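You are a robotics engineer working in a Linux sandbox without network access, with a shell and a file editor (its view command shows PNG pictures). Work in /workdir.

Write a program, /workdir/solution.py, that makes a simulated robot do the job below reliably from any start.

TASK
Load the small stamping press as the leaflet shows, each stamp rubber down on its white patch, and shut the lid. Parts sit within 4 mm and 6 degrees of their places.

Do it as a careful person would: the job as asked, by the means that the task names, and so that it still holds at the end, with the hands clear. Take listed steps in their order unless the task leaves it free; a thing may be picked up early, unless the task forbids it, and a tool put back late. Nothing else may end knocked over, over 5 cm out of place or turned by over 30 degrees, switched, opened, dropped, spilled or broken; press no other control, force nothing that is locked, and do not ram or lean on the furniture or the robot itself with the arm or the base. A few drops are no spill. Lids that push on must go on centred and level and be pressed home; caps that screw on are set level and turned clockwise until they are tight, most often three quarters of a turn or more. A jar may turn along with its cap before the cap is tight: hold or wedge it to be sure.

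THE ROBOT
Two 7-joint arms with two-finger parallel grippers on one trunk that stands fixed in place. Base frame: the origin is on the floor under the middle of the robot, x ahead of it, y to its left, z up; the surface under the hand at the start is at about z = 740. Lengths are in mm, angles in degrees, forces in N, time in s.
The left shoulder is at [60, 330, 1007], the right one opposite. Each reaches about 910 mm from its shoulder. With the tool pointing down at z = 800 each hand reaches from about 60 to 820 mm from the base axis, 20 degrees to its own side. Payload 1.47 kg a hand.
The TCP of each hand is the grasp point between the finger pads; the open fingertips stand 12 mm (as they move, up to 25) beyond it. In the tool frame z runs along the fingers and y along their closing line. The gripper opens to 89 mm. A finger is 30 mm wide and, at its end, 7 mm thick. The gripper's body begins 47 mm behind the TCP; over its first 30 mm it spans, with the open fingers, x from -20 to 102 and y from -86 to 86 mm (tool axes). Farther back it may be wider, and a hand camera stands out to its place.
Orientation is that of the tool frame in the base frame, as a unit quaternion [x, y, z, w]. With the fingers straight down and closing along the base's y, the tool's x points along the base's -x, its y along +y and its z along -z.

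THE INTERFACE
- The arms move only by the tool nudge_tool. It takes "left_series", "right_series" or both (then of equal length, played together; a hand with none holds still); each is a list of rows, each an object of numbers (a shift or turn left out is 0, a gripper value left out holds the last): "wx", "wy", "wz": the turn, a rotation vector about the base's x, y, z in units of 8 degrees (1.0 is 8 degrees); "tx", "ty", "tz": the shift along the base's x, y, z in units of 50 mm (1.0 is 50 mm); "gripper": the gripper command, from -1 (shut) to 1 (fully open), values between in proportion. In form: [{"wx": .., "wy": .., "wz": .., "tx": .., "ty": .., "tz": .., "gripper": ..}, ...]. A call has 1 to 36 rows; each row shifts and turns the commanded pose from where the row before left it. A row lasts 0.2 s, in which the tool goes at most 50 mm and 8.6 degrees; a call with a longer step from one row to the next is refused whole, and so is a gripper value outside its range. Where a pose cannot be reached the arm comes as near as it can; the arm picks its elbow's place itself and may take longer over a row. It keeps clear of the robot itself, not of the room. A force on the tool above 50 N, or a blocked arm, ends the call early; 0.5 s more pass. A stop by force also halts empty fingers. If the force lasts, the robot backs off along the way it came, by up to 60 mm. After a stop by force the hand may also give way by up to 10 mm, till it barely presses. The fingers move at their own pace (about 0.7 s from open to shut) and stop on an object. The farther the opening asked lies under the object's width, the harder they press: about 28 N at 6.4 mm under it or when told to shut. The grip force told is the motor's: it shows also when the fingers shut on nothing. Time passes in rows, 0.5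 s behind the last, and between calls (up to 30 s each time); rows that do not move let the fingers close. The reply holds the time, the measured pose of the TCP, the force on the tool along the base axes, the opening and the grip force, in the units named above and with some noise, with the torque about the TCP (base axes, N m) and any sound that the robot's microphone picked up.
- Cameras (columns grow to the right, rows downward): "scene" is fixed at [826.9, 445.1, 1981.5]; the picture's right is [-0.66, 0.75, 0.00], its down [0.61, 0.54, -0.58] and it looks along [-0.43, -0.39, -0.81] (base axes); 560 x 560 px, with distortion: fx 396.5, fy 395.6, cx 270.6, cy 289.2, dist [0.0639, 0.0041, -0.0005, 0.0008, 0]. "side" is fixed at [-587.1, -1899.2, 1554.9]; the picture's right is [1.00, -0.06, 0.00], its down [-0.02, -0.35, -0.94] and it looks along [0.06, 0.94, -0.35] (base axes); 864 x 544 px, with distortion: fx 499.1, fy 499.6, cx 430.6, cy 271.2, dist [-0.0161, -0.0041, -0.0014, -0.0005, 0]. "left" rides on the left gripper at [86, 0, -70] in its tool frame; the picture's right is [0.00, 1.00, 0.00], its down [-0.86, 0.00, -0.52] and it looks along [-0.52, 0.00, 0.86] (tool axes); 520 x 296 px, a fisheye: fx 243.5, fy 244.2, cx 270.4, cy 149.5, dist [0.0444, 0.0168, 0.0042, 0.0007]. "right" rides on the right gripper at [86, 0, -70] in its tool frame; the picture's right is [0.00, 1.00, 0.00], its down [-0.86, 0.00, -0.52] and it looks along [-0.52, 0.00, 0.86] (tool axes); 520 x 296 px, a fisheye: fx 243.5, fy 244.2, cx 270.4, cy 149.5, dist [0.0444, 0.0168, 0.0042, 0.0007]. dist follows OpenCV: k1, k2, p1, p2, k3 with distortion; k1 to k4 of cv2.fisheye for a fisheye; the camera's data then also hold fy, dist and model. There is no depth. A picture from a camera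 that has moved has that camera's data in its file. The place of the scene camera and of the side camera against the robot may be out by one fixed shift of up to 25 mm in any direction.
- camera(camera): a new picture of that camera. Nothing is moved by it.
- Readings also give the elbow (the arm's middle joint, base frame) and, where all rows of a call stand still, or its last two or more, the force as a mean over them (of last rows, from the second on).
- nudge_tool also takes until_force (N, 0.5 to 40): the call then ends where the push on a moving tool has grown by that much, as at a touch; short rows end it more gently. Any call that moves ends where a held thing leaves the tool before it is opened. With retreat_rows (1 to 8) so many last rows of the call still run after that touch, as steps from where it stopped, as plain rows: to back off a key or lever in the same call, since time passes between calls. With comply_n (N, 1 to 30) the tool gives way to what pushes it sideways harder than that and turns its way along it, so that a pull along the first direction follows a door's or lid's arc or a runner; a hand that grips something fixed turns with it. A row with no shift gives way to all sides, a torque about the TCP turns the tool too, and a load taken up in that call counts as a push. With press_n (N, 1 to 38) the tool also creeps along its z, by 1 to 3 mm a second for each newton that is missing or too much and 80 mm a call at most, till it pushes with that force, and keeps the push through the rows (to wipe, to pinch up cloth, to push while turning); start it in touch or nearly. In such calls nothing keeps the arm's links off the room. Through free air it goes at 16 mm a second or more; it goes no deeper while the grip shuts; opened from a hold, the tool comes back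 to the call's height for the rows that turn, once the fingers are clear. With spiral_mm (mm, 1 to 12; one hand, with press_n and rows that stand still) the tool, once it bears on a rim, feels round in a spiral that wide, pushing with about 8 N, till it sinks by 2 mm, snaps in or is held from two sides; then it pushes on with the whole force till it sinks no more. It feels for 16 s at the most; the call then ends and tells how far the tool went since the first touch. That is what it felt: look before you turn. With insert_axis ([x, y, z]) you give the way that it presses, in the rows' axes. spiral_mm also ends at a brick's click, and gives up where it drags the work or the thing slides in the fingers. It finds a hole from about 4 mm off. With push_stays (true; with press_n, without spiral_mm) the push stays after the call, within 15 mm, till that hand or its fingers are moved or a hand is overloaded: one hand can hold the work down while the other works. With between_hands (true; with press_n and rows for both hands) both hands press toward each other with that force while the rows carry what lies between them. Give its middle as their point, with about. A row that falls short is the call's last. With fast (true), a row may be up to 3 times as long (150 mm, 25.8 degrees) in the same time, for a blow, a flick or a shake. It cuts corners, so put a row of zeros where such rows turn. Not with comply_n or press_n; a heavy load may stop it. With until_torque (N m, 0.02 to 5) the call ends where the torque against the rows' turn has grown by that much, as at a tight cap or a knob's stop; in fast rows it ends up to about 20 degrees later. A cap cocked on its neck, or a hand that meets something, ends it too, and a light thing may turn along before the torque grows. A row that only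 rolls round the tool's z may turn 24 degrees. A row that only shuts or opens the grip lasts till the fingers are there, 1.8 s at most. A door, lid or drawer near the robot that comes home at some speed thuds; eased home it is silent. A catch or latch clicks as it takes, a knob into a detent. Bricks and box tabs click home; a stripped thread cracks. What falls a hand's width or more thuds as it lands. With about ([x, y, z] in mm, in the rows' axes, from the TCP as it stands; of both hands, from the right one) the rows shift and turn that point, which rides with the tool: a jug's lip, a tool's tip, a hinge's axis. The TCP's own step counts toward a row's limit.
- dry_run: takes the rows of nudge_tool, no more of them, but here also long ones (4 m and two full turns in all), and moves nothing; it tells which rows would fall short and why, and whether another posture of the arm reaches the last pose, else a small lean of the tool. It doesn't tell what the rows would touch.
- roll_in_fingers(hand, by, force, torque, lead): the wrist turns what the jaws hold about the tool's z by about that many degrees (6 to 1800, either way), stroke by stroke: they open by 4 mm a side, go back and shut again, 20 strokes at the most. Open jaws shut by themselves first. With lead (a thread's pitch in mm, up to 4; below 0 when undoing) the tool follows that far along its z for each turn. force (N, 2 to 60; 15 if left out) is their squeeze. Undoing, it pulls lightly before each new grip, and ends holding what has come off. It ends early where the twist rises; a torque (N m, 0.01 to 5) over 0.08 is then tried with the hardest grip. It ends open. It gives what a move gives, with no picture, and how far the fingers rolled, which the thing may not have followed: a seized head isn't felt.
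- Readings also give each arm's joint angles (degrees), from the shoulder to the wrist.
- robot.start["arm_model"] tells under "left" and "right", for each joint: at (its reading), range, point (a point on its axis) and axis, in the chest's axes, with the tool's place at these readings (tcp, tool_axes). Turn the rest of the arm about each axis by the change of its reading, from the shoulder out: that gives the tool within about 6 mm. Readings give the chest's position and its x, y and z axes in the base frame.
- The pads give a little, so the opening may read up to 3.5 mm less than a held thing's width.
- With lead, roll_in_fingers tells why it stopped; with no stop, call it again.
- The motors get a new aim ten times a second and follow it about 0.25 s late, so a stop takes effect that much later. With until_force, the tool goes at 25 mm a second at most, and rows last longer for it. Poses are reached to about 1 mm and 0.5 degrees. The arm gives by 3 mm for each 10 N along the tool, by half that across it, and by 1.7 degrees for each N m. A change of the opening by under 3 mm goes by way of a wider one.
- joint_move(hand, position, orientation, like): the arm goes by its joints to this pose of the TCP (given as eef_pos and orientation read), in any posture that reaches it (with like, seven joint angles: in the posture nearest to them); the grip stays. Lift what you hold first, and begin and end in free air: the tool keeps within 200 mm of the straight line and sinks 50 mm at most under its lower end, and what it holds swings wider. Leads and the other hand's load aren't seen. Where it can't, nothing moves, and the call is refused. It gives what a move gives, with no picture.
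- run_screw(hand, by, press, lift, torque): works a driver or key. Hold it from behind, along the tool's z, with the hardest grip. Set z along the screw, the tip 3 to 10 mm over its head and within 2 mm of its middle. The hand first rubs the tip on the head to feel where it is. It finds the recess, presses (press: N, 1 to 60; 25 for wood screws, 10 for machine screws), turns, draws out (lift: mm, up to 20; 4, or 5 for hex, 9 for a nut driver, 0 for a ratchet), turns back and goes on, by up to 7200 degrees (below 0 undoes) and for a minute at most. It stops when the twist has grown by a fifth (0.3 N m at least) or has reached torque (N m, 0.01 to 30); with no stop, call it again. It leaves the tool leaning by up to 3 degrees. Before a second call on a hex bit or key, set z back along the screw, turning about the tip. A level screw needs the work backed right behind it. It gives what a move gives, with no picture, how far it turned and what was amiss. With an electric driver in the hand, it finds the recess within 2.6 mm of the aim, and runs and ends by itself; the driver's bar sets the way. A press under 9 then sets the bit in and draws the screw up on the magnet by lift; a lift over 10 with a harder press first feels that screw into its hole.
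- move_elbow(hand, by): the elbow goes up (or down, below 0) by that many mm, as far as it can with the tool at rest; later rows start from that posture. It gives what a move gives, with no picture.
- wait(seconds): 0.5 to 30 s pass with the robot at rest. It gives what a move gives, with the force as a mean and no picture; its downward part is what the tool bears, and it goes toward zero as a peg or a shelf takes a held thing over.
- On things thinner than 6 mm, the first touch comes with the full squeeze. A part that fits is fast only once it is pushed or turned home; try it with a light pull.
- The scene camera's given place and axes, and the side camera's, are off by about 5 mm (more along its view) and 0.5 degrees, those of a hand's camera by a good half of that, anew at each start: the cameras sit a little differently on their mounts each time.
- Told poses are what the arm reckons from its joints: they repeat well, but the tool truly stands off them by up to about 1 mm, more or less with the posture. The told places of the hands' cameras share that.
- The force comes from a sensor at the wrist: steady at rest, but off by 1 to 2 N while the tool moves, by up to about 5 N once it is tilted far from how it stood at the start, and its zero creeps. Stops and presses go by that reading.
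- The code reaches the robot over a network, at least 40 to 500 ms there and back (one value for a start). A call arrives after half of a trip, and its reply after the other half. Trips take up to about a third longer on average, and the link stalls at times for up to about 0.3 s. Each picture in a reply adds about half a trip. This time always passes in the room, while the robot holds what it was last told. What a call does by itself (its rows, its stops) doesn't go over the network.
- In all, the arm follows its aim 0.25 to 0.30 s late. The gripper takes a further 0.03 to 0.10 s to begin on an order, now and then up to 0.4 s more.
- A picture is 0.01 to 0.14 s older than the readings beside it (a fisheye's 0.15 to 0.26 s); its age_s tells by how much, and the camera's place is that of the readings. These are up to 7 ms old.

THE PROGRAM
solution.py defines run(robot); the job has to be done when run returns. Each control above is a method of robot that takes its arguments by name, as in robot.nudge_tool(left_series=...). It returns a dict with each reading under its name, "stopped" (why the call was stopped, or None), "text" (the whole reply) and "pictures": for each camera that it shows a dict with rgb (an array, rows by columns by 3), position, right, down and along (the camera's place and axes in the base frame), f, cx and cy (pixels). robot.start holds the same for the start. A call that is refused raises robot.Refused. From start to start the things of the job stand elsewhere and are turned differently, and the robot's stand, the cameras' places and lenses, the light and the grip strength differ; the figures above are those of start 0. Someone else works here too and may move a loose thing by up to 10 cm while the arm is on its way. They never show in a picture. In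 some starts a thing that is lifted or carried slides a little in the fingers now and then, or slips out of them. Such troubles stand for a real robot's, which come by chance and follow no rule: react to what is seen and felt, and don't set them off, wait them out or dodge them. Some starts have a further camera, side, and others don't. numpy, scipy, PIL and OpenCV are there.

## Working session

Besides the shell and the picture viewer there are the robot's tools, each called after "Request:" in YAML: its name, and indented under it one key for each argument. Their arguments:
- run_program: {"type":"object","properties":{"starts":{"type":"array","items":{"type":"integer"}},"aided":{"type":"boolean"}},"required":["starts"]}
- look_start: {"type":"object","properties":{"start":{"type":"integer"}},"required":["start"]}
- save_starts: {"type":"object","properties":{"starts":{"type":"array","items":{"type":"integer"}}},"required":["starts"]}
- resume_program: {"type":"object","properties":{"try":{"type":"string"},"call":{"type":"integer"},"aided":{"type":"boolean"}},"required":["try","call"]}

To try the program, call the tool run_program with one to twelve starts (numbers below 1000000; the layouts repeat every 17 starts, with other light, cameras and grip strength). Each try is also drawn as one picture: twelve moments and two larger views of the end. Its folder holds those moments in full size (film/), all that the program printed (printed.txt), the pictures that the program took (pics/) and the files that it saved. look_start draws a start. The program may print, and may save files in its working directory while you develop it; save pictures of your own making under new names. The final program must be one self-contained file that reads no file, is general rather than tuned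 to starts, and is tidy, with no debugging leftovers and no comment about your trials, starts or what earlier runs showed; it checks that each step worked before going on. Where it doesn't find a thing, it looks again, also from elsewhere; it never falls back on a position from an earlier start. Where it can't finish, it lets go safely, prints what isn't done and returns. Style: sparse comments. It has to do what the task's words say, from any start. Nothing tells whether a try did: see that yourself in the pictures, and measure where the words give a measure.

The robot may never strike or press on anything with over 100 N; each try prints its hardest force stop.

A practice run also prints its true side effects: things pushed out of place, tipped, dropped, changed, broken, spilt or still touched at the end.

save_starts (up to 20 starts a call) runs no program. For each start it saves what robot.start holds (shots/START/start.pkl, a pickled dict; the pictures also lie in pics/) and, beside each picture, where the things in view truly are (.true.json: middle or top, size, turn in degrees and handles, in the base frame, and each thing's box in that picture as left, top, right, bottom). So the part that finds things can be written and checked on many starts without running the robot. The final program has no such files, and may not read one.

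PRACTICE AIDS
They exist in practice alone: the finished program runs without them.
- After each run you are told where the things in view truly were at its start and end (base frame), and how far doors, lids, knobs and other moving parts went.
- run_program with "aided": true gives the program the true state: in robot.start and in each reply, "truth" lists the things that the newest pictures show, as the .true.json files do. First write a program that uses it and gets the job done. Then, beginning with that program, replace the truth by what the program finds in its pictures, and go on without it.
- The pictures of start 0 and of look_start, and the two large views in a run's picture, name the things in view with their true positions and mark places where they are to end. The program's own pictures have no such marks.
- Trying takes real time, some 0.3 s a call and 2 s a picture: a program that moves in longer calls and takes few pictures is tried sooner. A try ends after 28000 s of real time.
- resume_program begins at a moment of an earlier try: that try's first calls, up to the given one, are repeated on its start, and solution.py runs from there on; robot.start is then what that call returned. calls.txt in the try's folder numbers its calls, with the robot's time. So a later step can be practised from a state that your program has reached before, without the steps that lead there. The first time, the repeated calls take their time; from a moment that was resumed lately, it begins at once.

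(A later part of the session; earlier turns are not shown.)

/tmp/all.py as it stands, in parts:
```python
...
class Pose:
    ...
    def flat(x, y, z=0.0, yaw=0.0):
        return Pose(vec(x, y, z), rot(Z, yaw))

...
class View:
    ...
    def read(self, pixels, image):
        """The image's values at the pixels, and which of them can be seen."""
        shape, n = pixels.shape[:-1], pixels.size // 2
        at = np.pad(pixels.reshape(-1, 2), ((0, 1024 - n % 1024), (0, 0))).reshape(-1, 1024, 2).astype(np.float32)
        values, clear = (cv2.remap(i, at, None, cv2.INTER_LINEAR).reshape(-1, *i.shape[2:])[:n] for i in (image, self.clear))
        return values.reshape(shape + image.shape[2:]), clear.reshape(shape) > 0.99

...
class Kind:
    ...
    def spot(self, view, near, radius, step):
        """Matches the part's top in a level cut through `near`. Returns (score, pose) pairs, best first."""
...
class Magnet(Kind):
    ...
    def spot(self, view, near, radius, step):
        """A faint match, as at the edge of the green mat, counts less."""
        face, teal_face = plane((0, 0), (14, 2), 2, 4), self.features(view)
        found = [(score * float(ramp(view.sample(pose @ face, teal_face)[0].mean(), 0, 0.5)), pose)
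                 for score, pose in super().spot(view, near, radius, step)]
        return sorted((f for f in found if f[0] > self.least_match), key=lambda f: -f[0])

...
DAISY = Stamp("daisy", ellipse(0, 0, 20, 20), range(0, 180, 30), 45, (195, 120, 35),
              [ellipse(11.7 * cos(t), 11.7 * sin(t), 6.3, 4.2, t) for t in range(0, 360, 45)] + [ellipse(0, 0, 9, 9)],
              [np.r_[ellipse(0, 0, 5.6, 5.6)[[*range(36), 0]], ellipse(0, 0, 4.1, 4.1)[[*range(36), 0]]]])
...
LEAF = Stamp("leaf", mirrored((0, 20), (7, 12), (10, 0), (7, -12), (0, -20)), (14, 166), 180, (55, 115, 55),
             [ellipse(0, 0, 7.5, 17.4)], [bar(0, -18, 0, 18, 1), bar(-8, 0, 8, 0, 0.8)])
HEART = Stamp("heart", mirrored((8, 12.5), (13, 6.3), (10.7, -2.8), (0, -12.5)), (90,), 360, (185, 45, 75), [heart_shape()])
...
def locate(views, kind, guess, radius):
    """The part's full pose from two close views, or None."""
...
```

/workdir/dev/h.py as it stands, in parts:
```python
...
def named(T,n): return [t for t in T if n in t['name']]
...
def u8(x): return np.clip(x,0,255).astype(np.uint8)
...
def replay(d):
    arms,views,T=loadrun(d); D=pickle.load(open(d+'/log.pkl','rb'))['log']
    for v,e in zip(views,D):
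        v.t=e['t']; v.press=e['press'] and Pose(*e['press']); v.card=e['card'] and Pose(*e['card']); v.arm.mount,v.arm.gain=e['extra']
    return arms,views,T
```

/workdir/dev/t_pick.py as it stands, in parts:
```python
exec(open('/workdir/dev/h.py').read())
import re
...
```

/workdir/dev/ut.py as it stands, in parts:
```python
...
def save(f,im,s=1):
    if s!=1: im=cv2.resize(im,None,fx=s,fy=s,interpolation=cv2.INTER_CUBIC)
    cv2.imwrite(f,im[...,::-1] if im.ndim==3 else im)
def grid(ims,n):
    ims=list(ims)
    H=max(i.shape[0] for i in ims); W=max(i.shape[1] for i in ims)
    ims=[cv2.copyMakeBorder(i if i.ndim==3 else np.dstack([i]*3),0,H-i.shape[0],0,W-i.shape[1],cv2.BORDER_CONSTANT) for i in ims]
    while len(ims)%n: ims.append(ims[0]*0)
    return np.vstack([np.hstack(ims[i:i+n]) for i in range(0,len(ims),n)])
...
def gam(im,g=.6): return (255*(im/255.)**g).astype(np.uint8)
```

Request:
run_program:
  starts: [85,71,75,76,77,78,80,82,83,84,90]
  aided: true

```text
start 85: the program ran to its end; ended at 1158 s after 675 calls; force stops 0; side effects: none; picture: runs/035_start85/film.png
truly, at the start (base frame, mm): small stamping press middle [484.0, 15.0, 749.0], turned 122.0 degrees; daisy rubber stamp middle [695.0, 362.0, 752.0], turned 90.0 degrees; butterfly rubber stamp middle [695.0, 298.0, 752.0], turned 90.0 degrees; star rubber stamp middle [697.0, 234.0, 752.0], turned 90.0 degrees; leaf rubber stamp middle [628.0, 370.0, 752.0], turned 90.0 degrees; heart rubber stamp middle [628.0, 322.0, 752.0], turned 90.0 degrees; greeting rubber stamp middle [628.0, 248.0, 752.0], turned 90.0 degrees; teal magnet middle [599.0, 461.0, 744.0], turned -16.0 degrees; teal magnet middle [710.0, 146.0, 744.0], turned -157.0 degrees;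 teal magnet middle [531.0, 409.0, 751.0], turned 55.0 degrees; teal magnet middle [775.0, 287.0, 744.0], turned -21.0 degrees; lilac card panel middle [618.0, -277.0, 803.0], turned -98.0 degrees; magnetic grid sheet middle [613.0, -316.0, 820.0], turned -98.0 degrees; thick foam pad middle [608.0, -356.0, 820.0], turned 82.0 degrees; small press lid middle [384.0, 176.0, 760.0], turned to 178.0 degrees (shut 0.0, open 178.0); stamp board middle [610.0, 300.0, 744.0], turned -90.0 degrees
truly, at the end (base frame, mm): small stamping press middle [484.0, 15.0, 749.0], turned 122.0 degrees; daisy rubber stamp middle [487.0, -35.0, 754.0], turned -58.0 degrees; butterfly rubber stamp middle [449.0, 4.0, 754.0], turned -73.0 degrees; star rubber stamp middle [490.0, 30.0, 754.0], turned -59.0 degrees; leaf rubber stamp middle [543.0, -15.0, 754.0], turned -37.0 degrees; heart rubber stamp middle [525.0, 15.0, 754.0], turned -57.0 degrees; greeting rubber stamp middle [559.0, 40.0, 754.0], turned -58.0 degrees; teal magnet middle [438.0, 36.0, 753.0], turned 32.0 degrees; teal magnet middle [421.0, -15.0, 753.0], turned -58.0 degrees; teal magnet middle [516.0, 84.0, 753.0], turned 32.0 degrees; teal magnet middle [450.0, -61.0, 753.0], turned -58.0 degrees; lilac card panel middle [511.0, 6.0, 750.0], turned 122.0 degrees; magnetic grid sheet middle [485.0, 12.0, 749.0], turned 122.0 degrees; thick foam pad middle [486.0, 11.0, 746.0], turned 122.0 degrees; small press lid middle [486.0, 11.0, 761.0], turned to -0.2 degrees (shut 0.0, open 178.0); stamp board middle [610.0, 300.0, 744.0], turned -90.0 degrees
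truly, parts that move: small press lid turns from 0 (shut) to 178 (open) degrees: 178 at the start, -0.2 to 178 on the way, -0.2 at the end
The press is loaded and shut.
fo1.0 gr0.8 li0.4 te0.9 te0.5 te1.2 te0.7 st0.4 bu2.1 da1.0 gr1.2 le0.5 he1.0 lid[-0.2] 516miss 549miss 622lost 625miss

start 71: the program ran to its end; ended at 1012 s after 617 calls; force stops 0; side effects: none; picture: runs/035_start71/film.png
truly, at the start (base frame, mm): small stamping press middle [501.0, -25.0, 749.0], turned 129.0 degrees; daisy rubber stamp middle [695.0, 362.0, 752.0], turned 90.0 degrees; butterfly rubber stamp middle [695.0, 298.0, 752.0], turned 90.0 degrees; star rubber stamp middle [696.0, 234.0, 752.0], turned 90.0 degrees; leaf rubber stamp middle [628.0, 370.0, 752.0], turned 90.0 degrees; heart rubber stamp middle [627.0, 322.0, 752.0], turned 90.0 degrees; greeting rubber stamp middle [628.0, 248.0, 752.0], turned 90.0 degrees; teal magnet middle [472.0, 434.0, 744.0], turned 150.0 degrees; teal magnet middle [580.0, 421.0, 744.0], turned -23.0 degrees; teal magnet middle [698.0, 107.0, 744.0], turned -117.0 degrees; teal magnet middle [438.0, 375.0, 744.0], turned -105.0 degrees; lilac card panel middle [581.0, -286.0, 803.0], turned -93.0 degrees; magnetic grid sheet middle [579.0, -326.0, 820.0], turned -93.0 degrees; thick foam pad middle [577.0, -366.0, 820.0], turned 87.0 degrees; small press lid middle [382.0, 122.0, 760.0], turned to 178.0 degrees (shut 0.0, open 178.0); sheet holder middle [579.0, -326.0, 756.0], turned -93.0 degrees
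truly, at the end (base frame, mm): small stamping press middle [501.0, -25.0, 749.0], turned 129.0 degrees; daisy rubber stamp middle [510.0, -75.0, 754.0], turned -51.0 degrees; butterfly rubber stamp middle [467.0, -42.0, 754.0], turned -66.0 degrees; star rubber stamp middle [505.0, -9.0, 754.0], turned -51.0 degrees; leaf rubber stamp middle [563.0, -48.0, 754.0], turned -30.0 degrees; heart rubber stamp middle [543.0, -21.0, 754.0], turned -50.0 degrees; greeting rubber stamp middle [572.0, 10.0, 754.0], turned -50.0 degrees; teal magnet middle [443.0, -63.0, 753.0], turned 129.0 degrees; teal magnet middle [477.0, -104.0, 753.0], turned -51.0 degrees; teal magnet middle [523.0, 47.0, 753.0], turned -140.0 degrees; teal magnet middle [453.0, -9.0, 753.0], turned -141.0 degrees; lilac card panel middle [529.0, -30.0, 750.0], turned 129.0 degrees; magnetic grid sheet middle [503.0, -28.0, 749.0], turned 129.0 degrees; thick foam pad middle [503.0, -28.0, 746.0], turned 129.0 degrees; small press lid middle [504.0, -29.0, 761.0], turned to -0.2 degrees (shut 0.0, open 178.0); sheet holder middle [579.0, -326.0, 756.0], turned -93.0 degrees
truly, parts that move: small press lid turns from 0 (shut) to 178 (open) degrees: 178 at the start, -0.2 to 178 on the way, -0.2 at the end
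The press is loaded and shut.
fo0.4 gr0.4 li0.6 te1.5 te0.4 te1.3 te0.7 st0.5 bu0.5 da1.2 gr1.8 le0.6 he1.3 lid[-0.2] 393miss

start 75: the program ran to its end; ended at 1281 s after 783 calls; force stops 0; side effects: none; picture: runs/035_start75/film.png
truly, at the start (base frame, mm): small stamping press middle [608.0, -35.0, 749.0], turned 171.0 degrees; daisy rubber stamp middle [695.0, 412.0, 752.0], turned 90.0 degrees; butterfly rubber stamp middle [695.0, 348.0, 752.0], turned 90.0 degrees; star rubber stamp middle [696.0, 284.0, 752.0], turned 90.0 degrees; leaf rubber stamp middle [628.0, 420.0, 752.0], turned 90.0 degrees; heart rubber stamp middle [627.0, 372.0, 752.0], turned 90.0 degrees; greeting rubber stamp middle [628.0, 298.0, 752.0], turned 90.0 degrees; teal magnet middle [525.0, 260.0, 752.0], turned -170.0 degrees; teal magnet middle [384.0, 363.0, 744.0], turned -1.0 degrees; teal magnet middle [450.0, 225.0, 744.0], turned 91.0 degrees; teal magnet middle [452.0, 85.0, 744.0], turned 56.0 degrees; lilac card panel middle [598.0, -253.0, 803.0], turned -77.0 degrees; magnetic grid sheet middle [607.0, -292.0, 820.0], turned -77.0 degrees; thick foam pad middle [615.0, -331.0, 820.0], turned 103.0 degrees; small press lid middle [421.0, -5.0, 760.0], turned to 178.0 degrees (shut 0.0, open 178.0); sheet holder middle [607.0, -292.0, 756.0], turned -77.0 degrees
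truly, at the end (base frame, mm): small stamping press middle [608.0, -34.0, 749.0], turned 171.0 degrees; daisy rubber stamp middle [645.0, -64.0, 754.0], turned -10.0 degrees; butterfly rubber stamp middle [594.0, -70.0, 754.0], turned -24.0 degrees; star rubber stamp middle [601.0, -21.0, 754.0], turned -9.0 degrees; leaf rubber stamp middle [669.0, -10.0, 754.0], turned 11.0 degrees; heart rubber stamp middle [635.0, -4.0, 754.0], turned -10.0 degrees; greeting rubber stamp middle [638.0, 38.0, 754.0], turned -9.0 degrees; teal magnet middle [588.0, -101.0, 753.0], turned 171.0 degrees; teal magnet middle [644.0, -110.0, 753.0], turned -9.0 degrees; teal magnet middle [561.0, -53.0, 753.0], turned 81.0 degrees; teal magnet middle [577.0, 34.0, 753.0], turned 81.0 degrees; lilac card panel middle [632.0, -20.0, 750.0], turned 171.0 degrees; magnetic grid sheet middle [610.0, -35.0, 749.0], turned 171.0 degrees; thick foam pad middle [611.0, -34.0, 746.0], turned 171.0 degrees; small press lid middle [612.0, -35.0, 761.0], turned to -0.2 degrees (shut 0.0, open 178.0); press leaflet middle [860.0, 79.0, 873.0], turned -89.0 degrees
truly, parts that move: small press lid turns from 0 (shut) to 178 (open) degrees: 178 at the start, -0.2 to 178 on the way, -0.2 at the end
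The press is loaded and shut.
fo0.7 gr1.5 li0.3 te0.6 te1.3 te1.8 te1.1 st1.4 bu0.6 da2.1 gr1.6 le0.6 he0.8 lid[-0.2]

start 76: the program ran to its end; ended at 1016 s after 622 calls; force stops 0; side effects: none; picture: runs/035_start76/film.png
truly, at the start (base frame, mm): small stamping press middle [524.0, -30.0, 749.0], turned 114.0 degrees; daisy rubber stamp middle [695.0, 362.0, 752.0], turned 90.0 degrees; butterfly rubber stamp middle [695.0, 298.0, 752.0], turned 90.0 degrees; star rubber stamp middle [696.0, 234.0, 752.0], turned 90.0 degrees; leaf rubber stamp middle [628.0, 370.0, 752.0], turned 90.0 degrees; heart rubber stamp middle [627.0, 322.0, 752.0], turned 90.0 degrees; greeting rubber stamp middle [628.0, 248.0, 752.0], turned 90.0 degrees; teal magnet middle [761.0, 440.0, 744.0], turned 138.0 degrees; teal magnet middle [723.0, 46.0, 744.0], turned -56.0 degrees; teal magnet middle [721.0, 110.0, 744.0], turned 83.0 degrees; teal magnet middle [678.0, 143.0, 744.0], turned 109.0 degrees; lilac card panel middle [578.0, -309.0, 803.0], turned -95.0 degrees; magnetic grid sheet middle [574.0, -349.0, 820.0], turned -95.0 degrees; thick foam pad middle [570.0, -389.0, 820.0], turned 85.0 degrees; small press lid middle [446.0, 143.0, 760.0], turned to 178.0 degrees (shut 0.0, open 178.0); stamp board middle [610.0, 300.0, 744.0], turned -90.0 degrees
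truly, at the end (base frame, mm): small stamping press middle [524.0, -30.0, 749.0], turned 114.0 degrees; daisy rubber stamp middle [519.0, -80.0, 754.0], turned -65.0 degrees; butterfly rubber stamp middle [487.0, -39.0, 754.0], turned -80.0 degrees; star rubber stamp middle [532.0, -17.0, 754.0], turned -65.0 degrees; leaf rubber stamp middle [578.0, -69.0, 754.0], turned -45.0 degrees; heart rubber stamp middle [565.0, -37.0, 754.0], turned -65.0 degrees; greeting rubber stamp middle [601.0, -16.0, 754.0], turned -65.0 degrees; teal magnet middle [564.0, 34.0, 753.0], turned -155.0 degrees; teal magnet middle [481.0, -3.0, 753.0], turned 24.0 degrees; teal magnet middle [479.0, -101.0, 753.0], turned 115.0 degrees; teal magnet middle [458.0, -52.0, 753.0], turned 114.0 degrees; lilac card panel middle [549.0, -43.0, 750.0], turned 114.0 degrees; magnetic grid sheet middle [524.0, -34.0, 749.0], turned 114.0 degrees; thick foam pad middle [525.0, -34.0, 746.0], turned 114.0 degrees; small press lid middle [525.0, -35.0, 761.0], turned to -0.2 degrees (shut 0.0, open 178.0); press leaflet middle [855.0, 15.0, 873.0], turned -90.0 degrees
truly, parts that move: small press lid turns from 0 (shut) to 178 (open) degrees: 178 at the start, -0.2 to 178 on the way, -0.2 at the end
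The press is loaded and shut.
fo1.0 gr1.7 li1.2 te2.7 te0.5 te1.3 te0.5 st1.4 bu0.6 da1.3 gr0.8 le2.0 he1.3 lid[-0.2]

start 77: the program ran to its end; ended at 981 s after 650 calls; force stops 0; side effects: none; picture: runs/035_start77/film.png
truly, at the start (base frame, mm): small stamping press middle [555.0, 66.0, 749.0], turned -73.0 degrees; daisy rubber stamp middle [745.0, 412.0, 752.0], turned 90.0 degrees; butterfly rubber stamp middle [745.0, 348.0, 752.0], turned 90.0 degrees; star rubber stamp middle [746.0, 284.0, 752.0], turned 90.0 degrees; leaf rubber stamp middle [678.0, 420.0, 752.0], turned 90.0 degrees; heart rubber stamp middle [677.0, 372.0, 752.0], turned 90.0 degrees; greeting rubber stamp middle [678.0, 298.0, 752.0], turned 90.0 degrees; teal magnet middle [444.0, 241.0, 744.0], turned -154.0 degrees; teal magnet middle [683.0, 504.0, 744.0], turned 54.0 degrees; teal magnet middle [831.0, 427.0, 744.0], turned 144.0 degrees; teal magnet middle [530.0, 455.0, 750.0], turned 128.0 degrees; lilac card panel middle [638.0, -250.0, 803.0], turned -89.0 degrees; magnetic grid sheet middle [639.0, -290.0, 820.0], turned 91.0 degrees; thick foam pad middle [640.0, -330.0, 820.0], turned 92.0 degrees; small press lid middle [611.0, -115.0, 760.0], turned to 178.0 degrees (shut 0.0, open 178.0); stamp board middle [660.0, 350.0, 744.0], turned -90.0 degrees
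truly, at the end (base frame, mm): small stamping press middle [555.0, 65.0, 749.0], turned -73.0 degrees; daisy rubber stamp middle [564.0, 114.0, 754.0], turned 107.0 degrees; butterfly rubber stamp middle [592.0, 70.0, 754.0], turned 92.0 degrees; star rubber stamp middle [546.0, 54.0, 754.0], turned 108.0 degrees; leaf rubber stamp middle [506.0, 110.0, 754.0], turned 128.0 degrees; heart rubber stamp middle [515.0, 76.0, 754.0], turned 108.0 degrees; greeting rubber stamp middle [476.0, 62.0, 754.0], turned 108.0 degrees; teal magnet middle [507.0, 7.0, 753.0], turned -162.0 degrees; teal magnet middle [624.0, 78.0, 753.0], turned 108.0 degrees; teal magnet middle [607.0, 131.0, 753.0], turned 107.0 degrees; teal magnet middle [593.0, 32.0, 753.0], turned -163.0 degrees; lilac card panel middle [532.0, 80.0, 750.0], turned -73.0 degrees; magnetic grid sheet middle [554.0, 69.0, 749.0], turned -73.0 degrees; thick foam pad middle [554.0, 68.0, 746.0], turned -72.0 degrees; small press lid middle [554.0, 70.0, 761.0], turned to -0.2 degrees (shut 0.0, open 178.0); stamp board middle [660.0, 350.0, 744.0], turned -90.0 degrees
truly, parts that move: small press lid turns from 0 (shut) to 178 (open) degrees: 178 at the start, -0.2 to 178 on the way, -0.2 at the end
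The press is loaded and shut.
fo0.3 gr0.7 li0.6 te0.6 te1.2 te1.6 te0.8 st2.2 bu1.6 da1.3 gr1.7 le1.3 he0.6 lid[-0.2]

start 78: the program ran to its end; ended at 1287 s after 742 calls; force stops 0; side effects: none; picture: runs/035_start78/film.png
truly, at the start (base frame, mm): small stamping press middle [406.0, 0.0, 749.0], turned 79.0 degrees; daisy rubber stamp middle [695.0, 412.0, 752.0], turned 90.0 degrees; butterfly rubber stamp middle [695.0, 348.0, 752.0], turned 90.0 degrees; star rubber stamp middle [697.0, 284.0, 752.0], turned 90.0 degrees; leaf rubber stamp middle [628.0, 420.0, 752.0], turned 90.0 degrees; heart rubber stamp middle [628.0, 372.0, 752.0], turned 90.0 degrees; greeting rubber stamp middle [628.0, 298.0, 752.0], turned 90.0 degrees; teal magnet middle [446.0, 205.0, 744.0], turned -30.0 degrees; teal magnet middle [756.0, 360.0, 744.0], turned -135.0 degrees; teal magnet middle [460.0, 282.0, 744.0], turned -84.0 degrees; teal magnet middle [384.0, 310.0, 744.0], turned 97.0 degrees; lilac card panel middle [579.0, -231.0, 803.0], turned -114.0 degrees; magnetic grid sheet middle [562.0, -268.0, 820.0], turned -114.0 degrees; thick foam pad middle [546.0, -304.0, 820.0], turned 66.0 degrees; small press lid middle [441.0, 187.0, 760.0], turned to 178.0 degrees (shut 0.0, open 178.0); stamp board middle [610.0, 350.0, 744.0], turned -90.0 degrees
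truly, at the end (base frame, mm): small stamping press middle [406.0, 0.0, 749.0], turned 80.0 degrees; daisy rubber stamp middle [375.0, -39.0, 754.0], turned -100.0 degrees; butterfly rubber stamp middle [370.0, 14.0, 754.0], turned -114.0 degrees; star rubber stamp middle [418.0, 7.0, 754.0], turned -100.0 degrees; leaf rubber stamp middle [429.0, -62.0, 754.0], turned -80.0 degrees; heart rubber stamp middle [436.0, -28.0, 754.0], turned -100.0 degrees; greeting rubber stamp middle [477.0, -31.0, 754.0], turned -100.0 degrees; teal magnet middle [475.0, 30.0, 753.0], turned -10.0 degrees; teal magnet middle [329.0, -34.0, 753.0], turned -100.0 degrees; teal magnet middle [385.0, 47.0, 753.0], turned -10.0 degrees; teal magnet middle [339.0, 20.0, 753.0], turned 80.0 degrees; lilac card panel middle [419.0, -24.0, 750.0], turned 80.0 degrees; magnetic grid sheet middle [405.0, -3.0, 749.0], turned 80.0 degrees; thick foam pad middle [405.0, -3.0, 746.0], turned 80.0 degrees; small press lid middle [405.0, -4.0, 761.0], turned to -0.2 degrees (shut 0.0, open 178.0); sheet holder middle [562.0, -268.0, 756.0], turned -114.0 degrees
truly, parts that move: small press lid turns from 0 (shut) to 178 (open) degrees: 178 at the start, -0.2 to 178 on the way, -0.2 at the end
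The press is loaded and shut.
fo0.6 gr0.6 li1.1 te1.3 te0.8 te2.2 te0.4 st2.3 bu0.7 da0.8 gr1.5 le0.8 he0.3 lid[-0.2] 406miss

start 80: the program ran to its end; ended at 1045 s after 657 calls; force stops 0; side effects: none; picture: runs/035_start80/film.png
truly, at the start (base frame, mm): small stamping press middle [604.0, -25.0, 749.0], turned 148.0 degrees; daisy rubber stamp middle [745.0, 362.0, 752.0], turned 90.0 degrees; butterfly rubber stamp middle [745.0, 298.0, 752.0], turned 90.0 degrees; star rubber stamp middle [746.0, 234.0, 752.0], turned 90.0 degrees; leaf rubber stamp middle [678.0, 370.0, 752.0], turned 90.0 degrees; heart rubber stamp middle [677.0, 322.0, 752.0], turned 90.0 degrees; greeting rubber stamp middle [678.0, 248.0, 752.0], turned 90.0 degrees; teal magnet middle [685.0, 167.0, 744.0], turned -113.0 degrees; teal magnet middle [825.0, 398.0, 744.0], turned 10.0 degrees; teal magnet middle [524.0, 368.0, 749.0], turned -140.0 degrees; teal magnet middle [395.0, 282.0, 744.0], turned -170.0 degrees; lilac card panel middle [666.0, -291.0, 803.0], turned -81.0 degrees; magnetic grid sheet middle [672.0, -330.0, 820.0], turned -81.0 degrees; thick foam pad middle [679.0, -370.0, 820.0], turned 99.0 degrees; small press lid middle [443.0, 76.0, 760.0], turned to 178.0 degrees (shut 0.0, open 178.0); sheet holder middle [672.0, -330.0, 756.0], turned -81.0 degrees
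truly, at the end (base frame, mm): small stamping press middle [604.0, -24.0, 749.0], turned 148.0 degrees; daisy rubber stamp middle [628.0, -68.0, 754.0], turned -32.0 degrees; butterfly rubber stamp middle [577.0, -52.0, 754.0], turned -47.0 degrees; star rubber stamp middle [602.0, -8.0, 754.0], turned -31.0 degrees; leaf rubber stamp middle [670.0, -26.0, 754.0], turned -11.0 degrees; heart rubber stamp middle [641.0, -8.0, 754.0], turned -31.0 degrees; greeting rubber stamp middle [659.0, 30.0, 754.0], turned -31.0 degrees; teal magnet middle [607.0, -108.0, 753.0], turned -32.0 degrees; teal magnet middle [560.0, -79.0, 753.0], turned -31.0 degrees; teal magnet middle [554.0, -25.0, 753.0], turned -121.0 degrees; teal magnet middle [602.0, 51.0, 753.0], turned -122.0 degrees; lilac card panel middle [632.0, -20.0, 750.0], turned 148.0 degrees; magnetic grid sheet middle [606.0, -27.0, 749.0], turned 148.0 degrees; thick foam pad middle [607.0, -27.0, 746.0], turned 148.0 degrees; small press lid middle [608.0, -27.0, 761.0], turned to -0.2 degrees (shut 0.0, open 178.0); press leaflet middle [908.0, -41.0, 873.0], turned -88.0 degrees
truly, parts that move: small press lid turns from 0 (shut) to 178 (open) degrees: 178 at the start, -0.2 to 178 on the way, -0.2 at the end
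The press is loaded and shut.
fo1.2 gr1.5 li0.3 te1.3 te1.4 te0.6 te0.6 st0.5 bu0.9 da0.6 gr1.7 le1.1 he1.5 lid[-0.2] 268slid 356slid 549miss

start 82: the program ran to its end; ended at 1695 s after 911 calls; force stops 0; side effects: none; picture: runs/035_start82/film.png
truly, at the start (base frame, mm): small stamping press middle [517.0, -57.0, 749.0], turned 106.0 degrees; daisy rubber stamp middle [695.0, 362.0, 752.0], turned 90.0 degrees; butterfly rubber stamp middle [695.0, 298.0, 752.0], turned 90.0 degrees; star rubber stamp middle [697.0, 234.0, 752.0], turned 90.0 degrees; leaf rubber stamp middle [628.0, 370.0, 752.0], turned 90.0 degrees; heart rubber stamp middle [628.0, 322.0, 752.0], turned 90.0 degrees; greeting rubber stamp middle [628.0, 248.0, 752.0], turned 90.0 degrees; teal magnet middle [432.0, 222.0, 744.0], turned 161.0 degrees; teal magnet middle [757.0, 315.0, 744.0], turned -126.0 degrees; teal magnet middle [552.0, 287.0, 752.0], turned -168.0 degrees; teal magnet middle [489.0, 284.0, 752.0], turned 50.0 degrees; lilac card panel middle [578.0, -277.0, 803.0], turned -90.0 degrees; magnetic grid sheet middle [578.0, -317.0, 820.0], turned -90.0 degrees; thick foam pad middle [578.0, -357.0, 820.0], turned 90.0 degrees; small press lid middle [464.0, 125.0, 760.0], turned to 178.0 degrees (shut 0.0, open 178.0); stamp board middle [610.0, 300.0, 744.0], turned -90.0 degrees
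truly, at the end (base frame, mm): small stamping press middle [516.0, -57.0, 749.0], turned 107.0 degrees; daisy rubber stamp middle [505.0, -107.0, 754.0], turned -73.0 degrees; butterfly rubber stamp middle [477.0, -62.0, 754.0], turned -87.0 degrees; star rubber stamp middle [524.0, -45.0, 754.0], turned -72.0 degrees; leaf rubber stamp middle [563.0, -102.0, 754.0], turned -53.0 degrees; heart rubber stamp middle [554.0, -70.0, 754.0], turned -72.0 degrees; greeting rubber stamp middle [594.0, -54.0, 754.0], turned -73.0 degrees; teal magnet middle [563.0, 0.0, 753.0], turned -163.0 degrees; teal magnet middle [477.0, -25.0, 753.0], turned -163.0 degrees; teal magnet middle [446.0, -71.0, 753.0], turned 108.0 degrees; teal magnet middle [461.0, -123.0, 753.0], turned 108.0 degrees; lilac card panel middle [538.0, -73.0, 750.0], turned 107.0 degrees; magnetic grid sheet middle [517.0, -61.0, 749.0], turned 107.0 degrees; thick foam pad middle [517.0, -60.0, 746.0], turned 107.0 degrees; small press lid middle [517.0, -62.0, 761.0], turned to -0.2 degrees (shut 0.0, open 178.0); sheet holder middle [578.0, -317.0, 756.0], turned -90.0 degrees
truly, parts that move: small press lid turns from 0 (shut) to 178 (open) degrees: 178 at the start, -0.2 to 178 on the way, -0.2 at the end
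The press is loaded and shut.
fo0.3 gr0.7 li1.7 te3.1 te2.0 te1.0 te1.6 st1.8 bu1.9 da1.5 gr1.3 le2.3 he2.2 lid[-0.2] 600miss 770miss 1444miss

start 83: the program ran to its end; ended at 1336 s after 810 calls; force stops 0; side effects: none; picture: runs/035_start83/film.png
truly, at the start (base frame, mm): small stamping press middle [562.0, -157.0, 749.0], turned 82.0 degrees; daisy rubber stamp middle [695.0, 262.0, 752.0], turned 90.0 degrees; butterfly rubber stamp middle [695.0, 198.0, 752.0], turned 90.0 degrees; star rubber stamp middle [696.0, 134.0, 752.0], turned 90.0 degrees; leaf rubber stamp middle [628.0, 270.0, 752.0], turned 90.0 degrees; heart rubber stamp middle [627.0, 222.0, 752.0], turned 90.0 degrees; greeting rubber stamp middle [628.0, 148.0, 752.0], turned 90.0 degrees; teal magnet middle [801.0, 213.0, 744.0], turned -4.0 degrees; teal magnet middle [538.0, 250.0, 752.0], turned -36.0 degrees; teal magnet middle [698.0, 320.0, 749.0], turned -60.0 degrees; teal magnet middle [467.0, 241.0, 746.0], turned -100.0 degrees; lilac card panel middle [596.0, -393.0, 803.0], turned -81.0 degrees; magnetic grid sheet middle [602.0, -433.0, 820.0], turned -81.0 degrees; thick foam pad middle [608.0, -472.0, 820.0], turned 99.0 degrees; stamp board middle [610.0, 200.0, 744.0], turned -90.0 degrees; small press lid middle [589.0, 31.0, 760.0], turned to 178.0 degrees (shut 0.0, open 178.0)
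truly, at the end (base frame, mm): small stamping press middle [564.0, -157.0, 749.0], turned 81.0 degrees; daisy rubber stamp middle [532.0, -195.0, 754.0], turned -98.0 degrees; butterfly rubber stamp middle [528.0, -145.0, 754.0], turned -114.0 degrees; star rubber stamp middle [577.0, -150.0, 754.0], turned -99.0 degrees; leaf rubber stamp middle [588.0, -217.0, 754.0], turned -79.0 degrees; heart rubber stamp middle [594.0, -185.0, 754.0], turned -100.0 degrees; greeting rubber stamp middle [636.0, -189.0, 754.0], turned -98.0 degrees; teal magnet middle [544.0, -112.0, 753.0], turned -9.0 degrees; teal magnet middle [495.0, -137.0, 753.0], turned -99.0 degrees; teal magnet middle [487.0, -194.0, 753.0], turned -98.0 degrees; teal magnet middle [633.0, -125.0, 753.0], turned 172.0 degrees; lilac card panel middle [577.0, -181.0, 750.0], turned 81.0 degrees; magnetic grid sheet middle [562.0, -160.0, 749.0], turned 81.0 degrees; thick foam pad middle [563.0, -161.0, 746.0], turned 81.0 degrees; small press lid middle [563.0, -162.0, 761.0], turned to -0.2 degrees (shut 0.0, open 178.0); press leaflet middle [860.0, -81.0, 873.0], turned -93.0 degrees
truly, parts that move: small press lid turns from 0 (shut) to 178 (open) degrees: 178 at the start, -0.2 to 178 on the way, -0.2 at the end
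The press is loaded and shut.
fo0.7 gr1.5 li1.5 te1.7 te2.9 te0.5 te0.8 st1.4 bu1.6 da1.7 gr1.4 le1.5 he0.9 lid[-0.2] 777lost 780miss

start 84: the program ran to its end; ended at 1628 s after 917 calls; force stops 0; side effects: none; picture: runs/035_start84/film.png
truly, at the start (base frame, mm): small stamping press middle [448.0, -65.0, 749.0], turned 74.0 degrees; daisy rubber stamp middle [695.0, 312.0, 752.0], turned 90.0 degrees; butterfly rubber stamp middle [695.0, 248.0, 752.0], turned 90.0 degrees; star rubber stamp middle [696.0, 184.0, 752.0], turned 90.0 degrees; leaf rubber stamp middle [628.0, 320.0, 752.0], turned 90.0 degrees; heart rubber stamp middle [627.0, 272.0, 752.0], turned 90.0 degrees; greeting rubber stamp middle [628.0, 198.0, 752.0], turned 90.0 degrees; teal magnet middle [594.0, 246.0, 752.0], turned -94.0 degrees; teal magnet middle [645.0, -36.0, 744.0], turned -112.0 degrees; teal magnet middle [539.0, 395.0, 744.0], turned -12.0 degrees; teal magnet middle [637.0, 137.0, 749.0], turned -156.0 degrees; lilac card panel middle [620.0, -346.0, 803.0], turned -95.0 degrees; magnetic grid sheet middle [617.0, -386.0, 820.0], turned -95.0 degrees; thick foam pad middle [613.0, -426.0, 820.0], turned 85.0 degrees; small press lid middle [499.0, 117.0, 760.0], turned to 178.0 degrees (shut 0.0, open 178.0); stamp board middle [610.0, 250.0, 744.0], turned -90.0 degrees
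truly, at the end (base frame, mm): small stamping press middle [448.0, -65.0, 749.0], turned 74.0 degrees; daisy rubber stamp middle [413.0, -100.0, 754.0], turned -105.0 degrees; butterfly rubber stamp middle [414.0, -48.0, 754.0], turned -120.0 degrees; star rubber stamp middle [464.0, -59.0, 754.0], turned -105.0 degrees; leaf rubber stamp middle [466.0, -129.0, 754.0], turned -85.0 degrees; heart rubber stamp middle [475.0, -95.0, 754.0], turned -105.0 degrees; greeting rubber stamp middle [517.0, -103.0, 754.0], turned -105.0 degrees; teal magnet middle [368.0, -92.0, 753.0], turned -105.0 degrees; teal magnet middle [432.0, -17.0, 753.0], turned 164.0 degrees; teal magnet middle [382.0, -39.0, 753.0], turned 75.0 degrees; teal magnet middle [520.0, -42.0, 753.0], turned 164.0 degrees; lilac card panel middle [459.0, -90.0, 750.0], turned 74.0 degrees; magnetic grid sheet middle [447.0, -68.0, 749.0], turned 74.0 degrees; thick foam pad middle [447.0, -68.0, 746.0], turned 74.0 degrees; small press lid middle [447.0, -69.0, 761.0], turned to -0.2 degrees (shut 0.0, open 178.0); stamp board middle [610.0, 250.0, 744.0], turned -90.0 degrees
truly, parts that move: small press lid turns from 0 (shut) to 178 (open) degrees: 178 at the start, -0.2 to 178 on the way, -0.2 at the end
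The press is loaded and shut.
fo0.4 gr0.4 li0.8 te1.0 te1.6 te1.3 te0.4 st1.1 bu0.6 da0.4 gr1.1 le0.6 he0.8 lid[-0.2]

start 90: the program ran to its end; ended at 1358 s after 799 calls; force stops 0; side effects: none; picture: runs/035_start90/film.png
truly, at the start (base frame, mm): small stamping press middle [678.0, -73.0, 749.0], turned -90.0 degrees; daisy rubber stamp middle [745.0, 262.0, 752.0], turned 90.0 degrees; butterfly rubber stamp middle [745.0, 198.0, 752.0], turned 90.0 degrees; star rubber stamp middle [746.0, 134.0, 752.0], turned 90.0 degrees; leaf rubber stamp middle [678.0, 270.0, 752.0], turned 90.0 degrees; heart rubber stamp middle [677.0, 222.0, 752.0], turned 90.0 degrees; greeting rubber stamp middle [678.0, 148.0, 752.0], turned 90.0 degrees; teal magnet middle [707.0, 355.0, 744.0], turned -148.0 degrees; teal magnet middle [523.0, 306.0, 744.0], turned -122.0 degrees; teal magnet middle [800.0, 170.0, 746.0], turned -96.0 degrees; teal magnet middle [552.0, 90.0, 751.0], turned 95.0 degrees; lilac card panel middle [639.0, -412.0, 803.0], turned -78.0 degrees; magnetic grid sheet middle [648.0, -451.0, 820.0], turned -78.0 degrees; thick foam pad middle [657.0, -490.0, 820.0], turned 102.0 degrees; small press lid middle [678.0, -262.0, 760.0], turned to 178.0 degrees (shut 0.0, open 178.0); stamp board middle [660.0, 200.0, 744.0], turned -90.0 degrees
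truly, at the end (base frame, mm): small stamping press middle [678.0, -73.0, 749.0], turned -90.0 degrees; daisy rubber stamp middle [702.0, -30.0, 754.0], turned 90.0 degrees; butterfly rubber stamp middle [714.0, -82.0, 754.0], turned 75.0 degrees; star rubber stamp middle [666.0, -82.0, 754.0], turned 91.0 degrees; leaf rubber stamp middle [644.0, -15.0, 754.0], turned 111.0 degrees; heart rubber stamp middle [643.0, -51.0, 754.0], turned 90.0 degrees; greeting rubber stamp middle [602.0, -53.0, 754.0], turned 90.0 degrees; teal magnet middle [747.0, -24.0, 753.0], turned 90.0 degrees; teal magnet middle [747.0, -81.0, 753.0], turned 91.0 degrees; teal magnet middle [615.0, -114.0, 753.0], turned 0.0 degrees; teal magnet middle [705.0, -114.0, 753.0], turned -180.0 degrees; lilac card panel middle [660.0, -51.0, 750.0], turned -90.0 degrees; magnetic grid sheet middle [678.0, -69.0, 749.0], turned -90.0 degrees; thick foam pad middle [678.0, -69.0, 746.0], turned -90.0 degrees; small press lid middle [678.0, -68.0, 761.0], turned to -0.2 degrees (shut 0.0, open 178.0); press leaflet middle [905.0, -85.0, 873.0], turned -90.0 degrees
truly, parts that move: small press lid turns from 0 (shut) to 178 (open) degrees: 178 at the start, -0.2 to 178 on the way, -0.2 at the end
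The press is loaded and shut.
fo0.5 gr0.5 li0.6 te1.2 te0.9 te0.5 te0.9 st1.2 bu1.9 da0.6 gr1.2 le1.5 he0.7 lid[-0.2] 477miss
```

```bash
cd /workdir; for d in runs/035_start*; do echo "== $d"; awk '/ put /{n++; last=$1} / sits /{ d=0; for(i=3;i<=NF;i++) if ($i ~ /^[0-9]+\.[0-9]+$/) {d=$i; nm=$(i-1); if(nm=="stamp") nm=$(i-2); break}; if (d>2.65) printf "%s%s:%s%s ", ($1-last<7?"":"*"),$1,substr(nm,1,4),d} / (miss|lost) /{printf "<%s %s %s %s> ",$1,$2,$5,$NF} END{print "puts",n}' $d/trace.txt; done; sed -E 's/ +/ /g' runs/035_start82/trace.txt | awk '$1>=1290 && $1<=1600' | cut -c1-150 | grep -v "refit\|track" | head -70
```

```text
== runs/035_start71
<393 miss got magnet> puts 11
== runs/035_start75
*797:magn2.7 *797:magn4.1 *805:magn3.1 *853:magn3.3 *859:magn3.7 *859:magn3.2 puts 13
== runs/035_start76
421:magn4.0 *428:magn4.6 puts 11
== runs/035_start77
474:magn2.7 *483:magn2.9 puts 12
== runs/035_start78
<406 miss got magnet> puts 14
== runs/035_start80
<549 miss got magnet> puts 11
== runs/035_start82
469:magn3.0 *476:magn3.4 <600 miss got magnet> <770 miss is there> 1411:leaf2.9 *1419:leaf2.7 <1444 miss got stamp> puts 15
== runs/035_start83
450:magn3.6 *460:magn2.9 547:magn2.7 <777 lost row t180> <780 miss stamp fingers> puts 14
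== runs/035_start84
1304:gree2.8 *1315:gree3.2 1490:hear2.7 *1505:hear3.0 *1513:hear3.5 puts 15
== runs/035_start85
<516 miss got magnet> <549 miss got magnet> <622 lost row t0> <625 miss slipped fingers> puts 11
== runs/035_start90
<477 miss got magnet> 665:magn2.9 puts 16
1295 inspect the greeting stamp None l o88.3
1305 inspect the greeting stamp [553.4 291.7 753. ] -85 [-0. -0.1 1. ] 0.94 l o88.3
1324 down -1.2 18 27 0.00 l o27.1
1327 held l o18.0 |greeti hand[-0.2 -1. 23.4] y0 t179
1335 hover True l o18.0 |greeti hand[-1.2 -0.1 22.7] y1 t179
1345 landed [-0.3 -0.8 1.1] l o18.0
1345 put [ 0.1 -0.6 0.4] [-0.3 -0.8 1.1] l o18.0 |greeti hand[-1.4 0. 23.2] y0 t179
1351 sits the greeting stamp 1.2 0.29 0.00 0 |greeti [-16.4 -75.5 754. ] y-180 t180
1360 inspect the leaf stamp None l o23.2
1368 inspect the leaf stamp [627.5 370.3 753.7] -90 [0. 0. 1.] 0.86 l o23.2
1384 down -2.1 19 28 1.0 l o28.1
1386 held l o19.2 |leaf r hand[ 9.3 -0. 22.6] y76 t179
1394 hover True l o19.2 |leaf r hand[ 8.6 0.5 23.4] y77 t179
1405 landed [-0.6 -1. 0.8] l o19.2
1405 put [-0.1 -0.4 -0.4] [-0.6 -1. 0.8] l o19.2 |leaf r hand[ 8.9 0.8 23.4] y77 t179
1411 sits the leaf stamp 2.9 1.3 0.00 0 
1419 inspect the leaf stamp [ 563.3 -105. 754.4] 128 [0.1 0. 1. ] 0.89 l o24.4
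1419 sits the leaf stamp 2.7 1.2 0.11 0 
1427 inspect the leaf stamp [ 563.1 -105.1 754.5] 128 [0.1 0. 1. ] 0.86 l o24.4
1442 down 6.5 19 24.0 0.00 l o24.4
1444 miss the fingers got no hold of the leaf stamp 
1452 inspect the leaf stamp [ 563.3 -105.1 754.5] 128 [0.1 0. 1. ] 0.85 l o24.4
1470 down 0.97 19 24.0 2.5 l o24.4
1472 held l o19.6 |leaf r hand[-11.7 -0.7 26. ] y-73 t180
1492 landed [-0.2 -1. 1.5] l o19.6
1492 put [-0. -0.2 2.3] [-0.2 -1. 1.5] l o19.6 |leaf r hand[-12.2 0.1 26.3] y-77 t172
1508 inspect the leaf stamp None r o88.8
1518 inspect the leaf stamp [ 360.6 -129. 744.6] 128 [0. 0. 1.] 0.91 r o88.8
1532 down -0.89 19 28 1.0 r o27.6
1535 held r o19.2 |leaf r hand[-9.3 -0.4 22.3] y76 t180
1541 hover True r o19.2 |leaf r hand[-9.3 0.4 22.7] y76 t180
1552 landed [0. 0.2 0.7] r o19.2
1552 put [ 0.2 0.4 -1.3] [0. 0.2 0.7] r o19.2 |daisy hand[-51.3 -41.1 22.9] y57 t180 |leaf r hand[-9.5 -0.4 22.6] y77 t179
1558 sits the leaf stamp 1.1 0.20 0.00 0 
1570 inspect the heart stamp None l o24.4
1578 inspect the heart stamp [627.4 321.6 752.4] -90 [0. 0. 1.] 0.95 l o24.4
1595 down -1.0 25 34 0.00 l o33.6
1597 held l o25.2 |heart hand[ 0.7 -0.9 21.9] y1 t178
```

```bash
cd /workdir; for d in runs/03[45]_start*; do echo -n "${d#runs/} "; echo "none $(grep -c 'inspect.*None' $d/trace.txt) of $(grep -c inspect $d/trace.txt)  refit<0.6: $(awk '/ refit /{for(i=3;i<=NF;i++) if ($i ~ /^[0-9]+\.[0-9]+$/) {if($i<0.6)n++; break}} END{print n+0}' $d/trace.txt) trackfail $(awk '/ track /{if($4<0.5)n++} END{print n+0}' $d/trace.txt) $(grep -E 'NOTE|STOP|REFUSED' $d/trace.txt | cut -c1-70 | head -3 | tr '\n' '|')"; done; sed -E 's/ +/ /g' runs/035_start82/trace.txt | grep inspect | cut -c1-90 | head -40
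```

```text
034_start68 none 0 of 3  refit<0.6: 0 trackfail 0 
034_start69 none 2 of 12  refit<0.6: 0 trackfail 2 REFUSED joint_move it found no way there; nothing moved|REFUSED joint_move it found no way there; nothing moved|REFUSED joint_move it found no way there; nothing moved|
034_start70 none 5 of 20  refit<0.6: 0 trackfail 4 1205 NOTE nudge_tool heard: thud|
034_start72 none 1 of 11  refit<0.6: 0 trackfail 2 REFUSED joint_move it found no way there; nothing moved|REFUSED joint_move it found no way there; nothing moved|REFUSED joint_move it found no way there; nothing moved|
034_start73 none 5 of 30  refit<0.6: 0 trackfail 2 
034_start74 none 6 of 18  refit<0.6: 0 trackfail 2 
034_start79 none 7 of 18  refit<0.6: 0 trackfail 2 REFUSED joint_move it found no way there; nothing moved|REFUSED joint_move it found no way there; nothing moved|
034_start81 none 5 of 20  refit<0.6: 0 trackfail 2 REFUSED joint_move it found no way there; nothing moved|486 STOP nudge_tool stopped in row 1 (left hand): the held thing left |
035_start71 none 4 of 17  refit<0.6: 1 trackfail 2 
035_start75 none 8 of 24  refit<0.6: 0 trackfail 4 
035_start76 none 8 of 20  refit<0.6: 0 trackfail 2 
035_start77 none 2 of 15  refit<0.6: 0 trackfail 2 
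035_start78 none 5 of 21  refit<0.6: 0 trackfail 4 
035_start80 none 3 of 15  refit<0.6: 0 trackfail 0 1037 NOTE nudge_tool heard: thud|
035_start82 none 13 of 33  refit<0.6: 1 trackfail 4 1686 NOTE nudge_tool heard: thud|
035_start83 none 9 of 25  refit<0.6: 0 trackfail 4 777 STOP nudge_tool stopped in row 8 (left hand): the held thing left |
035_start84 none 6 of 29  refit<0.6: 2 trackfail 4 
035_start85 none 6 of 21  refit<0.6: 1 trackfail 2 622 STOP nudge_tool stopped in row 10 (left hand): the held thing left|1149 NOTE nudge_tool heard: thud|
035_start90 none 5 of 23  refit<0.6: 0 trackfail 0 
422 inspect a magnet [489.9 284.5 751.3] -129 [0. 0. 1.] 1.0 l o88.8
476 inspect a magnet [ 465.5 -125.4 753.4] -73 [-0. -0. 1.] 1.0 l o17.2
483 inspect a magnet [ 465.1 -125.3 752.8] -73 [-0. -0. 1.] 1.0 l o17.2
532 inspect a magnet [553.7 287.3 751.9] -167 [-0. 0. 1.] 1.0 l o17.2
584 inspect a magnet [757.7 316.1 744.2] -126 [0. 0. 1.] 1.0 l o17.2
607 inspect a magnet [757.8 316. 743.9] -126 [0. 0. 1.] 1.0 l o21.1
659 inspect a magnet [425.7 284.9 743.6] -126 [0. 0. 1.] 1.0 l o16.8
745 inspect a magnet None l o88.8
753 inspect a magnet None l o88.8
763 inspect a magnet [432.6 207.8 778.4] -166 [-0.1 -0. 1. ] 0.65 l o88.8
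777 inspect a magnet None l o20.8
785 inspect a magnet None l o20.8
794 inspect a magnet None l o20.8
945 inspect a magnet [433.6 221. 744.3] 162 [0. 0. 1.] 0.95 l o88.3
1028 inspect a magnet [425.5 284.8 743.5] 163 [ 0. -0. 1.] 1.0 l o17.2
1091 inspect the star stamp [695.3 234.5 753.1] -90 [0. 0. 1.] 1.0 l o88.8
1140 inspect the butterfly stamp [696.3 296.6 753.1] -90 [-0. -0. 1.] 1.0 l o33.6
1197 inspect the daisy stamp None l o30.8
1204 inspect the daisy stamp [694.8 362.1 753. ] -90 [0. 0. 1.] 0.98 l o30.8
1259 inspect the greeting stamp None l o44.9
1269 inspect the greeting stamp None l o44.9
1277 inspect the greeting stamp None l o44.9
1295 inspect the greeting stamp None l o88.3
1305 inspect the greeting stamp [553.4 291.7 753. ] -85 [-0. -0.1 1. ] 0.94 l o88.3
1360 inspect the leaf stamp None l o23.2
1368 inspect the leaf stamp [627.5 370.3 753.7] -90 [0. 0. 1.] 0.86 l o23.2
1419 inspect the leaf stamp [ 563.3 -105. 754.4] 128 [0.1 0. 1. ] 0.89 l o24.4
1427 inspect the leaf stamp [ 563.1 -105.1 754.5] 128 [0.1 0. 1. ] 0.86 l o24.4
1452 inspect the leaf stamp [ 563.3 -105.1 754.5] 128 [0.1 0. 1. ] 0.85 l o24.4
1508 inspect the leaf stamp None r o88.8
1518 inspect the leaf stamp [ 360.6 -129. 744.6] 128 [0. 0. 1.] 0.91 r o88.8
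1570 inspect the heart stamp None l o24.4
1578 inspect the heart stamp [627.4 321.6 752.4] -90 [0. 0. 1.] 0.95 l o24.4
```

```bash
cd /workdir; for s in 034_start70 035_start80 035_start82 035_start85 035_start90; do tail -7 runs/$s/trace.txt | head -5| cut -c1-100; echo; done; cat > /tmp/b.py <<'E'
exec(open('/workdir/dev/h.py').read())
ims=[]
for d,t,k,n in (('035_start82',1197,DAISY,'daisy'),('035_start82',1360,LEAF,'leaf'),('035_start82',1570,HEART,'heart')):
    arms,V,T=replay('runs/'+d); vs=[v for v in V if v.t<=t+.5][-2:]; tr=named(vs[1].truth,n)[0]; g=Pose.flat(*tr['centre'][:2],748,tr['yaw']+180)
    print(n,tr['centre'],[[(round(s,2),p.p.round(),p.yaw) for s,p in k.spot(v,g.p,30,1.25)[:2]] for v in vs], locate(vs,k,g,30))
    ims+=[gam(u8(v.rgb),.8) for v in vs]
save('v/a.png',grid(ims,2),1.2)
E
python3 /tmp/b.py; grep known runs/035_start82/trace.txt
```

```text
1175 track False 0.33 1.7 0.03  l o61.6
1182 tab -1 45 None [0.4 0.4 0.3]  l o61.6
1204 swing 0.00 None [2.4 0.5 8.5]  l o48.0 |small  [  3.5   0.  749. ] y0 t0 |daisy  [-40.5  24.  7
1205 NOTE nudge_tool heard: thud
1212 track False 0.88 1.5 0.37  l o88.8

1008 track False 0.50 0.43 0.07  r o61.6
1013 tab -1 45 None [0.3 0.  0.4]  r o61.6
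1034 swing 0.00 None [-0.5  0.3 17.3]  r o48.0 |small  [  3.5  -0.  749. ] y0 t0 |daisy  [-40.2  24.
1037 NOTE nudge_tool heard: thud
1044 track False 0.72 0.27 -0.07  r o88.8

1652 track False 0.42 1.5 -0.16  l o61.6
1661 tab -1 45 None [ 0.6 -0.   0.2]  l o61.6
1685 swing 0.00 None [-0.2  1.2  5.1]  l o48.0 |small  [  3.5   0.  749. ] y0 t0 |star r [ 12.6 -11.
1686 NOTE nudge_tool heard: thud
1694 track False 0.89 0.10 0.31  l o88.8

1118 track False 0.00 0.00 0.00  r o61.5
1126 tab 1 45 None [-0.4  0.1  0.6]  r o61.5
1147 swing 0.00 None [ 0.8 -0.8 12.8]  r o47.9 |heart  [-18.2 -34.8 754. ] y-179 t180 |greeti [-15. 
1149 NOTE nudge_tool heard: thud
1157 track False 0.76 1.3 -0.10  r o88.7

1306 tab 178.0 1.0 0.92  l o88.8
1317 track False 0.50 0.66 0.35  r o62.1
1323 tab -1 45 None [-0.1  0.5  0.5]  r o62.1
1347 swing 0.00 None [ 0.4  0.  -1.4]  r o48.0 |butter [ 12.5  36.  754. ] y165 t180
1356 track False 0.87 0.59 0.23  r o88.8

daisy [695.0, 362.0, 752.0] [[(0.85, array([698., 361., 748.]), 0.0)], []] None
leaf [628.0, 370.0, 752.0] [[(0.87, array([630., 369., 748.]), 90.0)], []] None
heart [628.0, 322.0, 752.0] [[(0.91, array([629., 321., 748.]), -90.00000000000001)], []] None
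394 known [('magne', 0.94, 755.0, 312.0), ('e sta', 0.87, 699.0, 235.0), ('e but', 0.9, 697.0, 300.0), ('e hea', 0.88, 629.0, 324.0), ('magne', 0.96, 489.0, 282.0), ('magne', 0.93, 554.0, 286.0), ('magne', 0.51, 414.0, 228.0), ('e dai', 0.85, 698.0, 361.0), ('e gre', 0.84, 631.0, 245.0), ('e lea', 0.84, 629.0, 370.0)]  l o88.8
```

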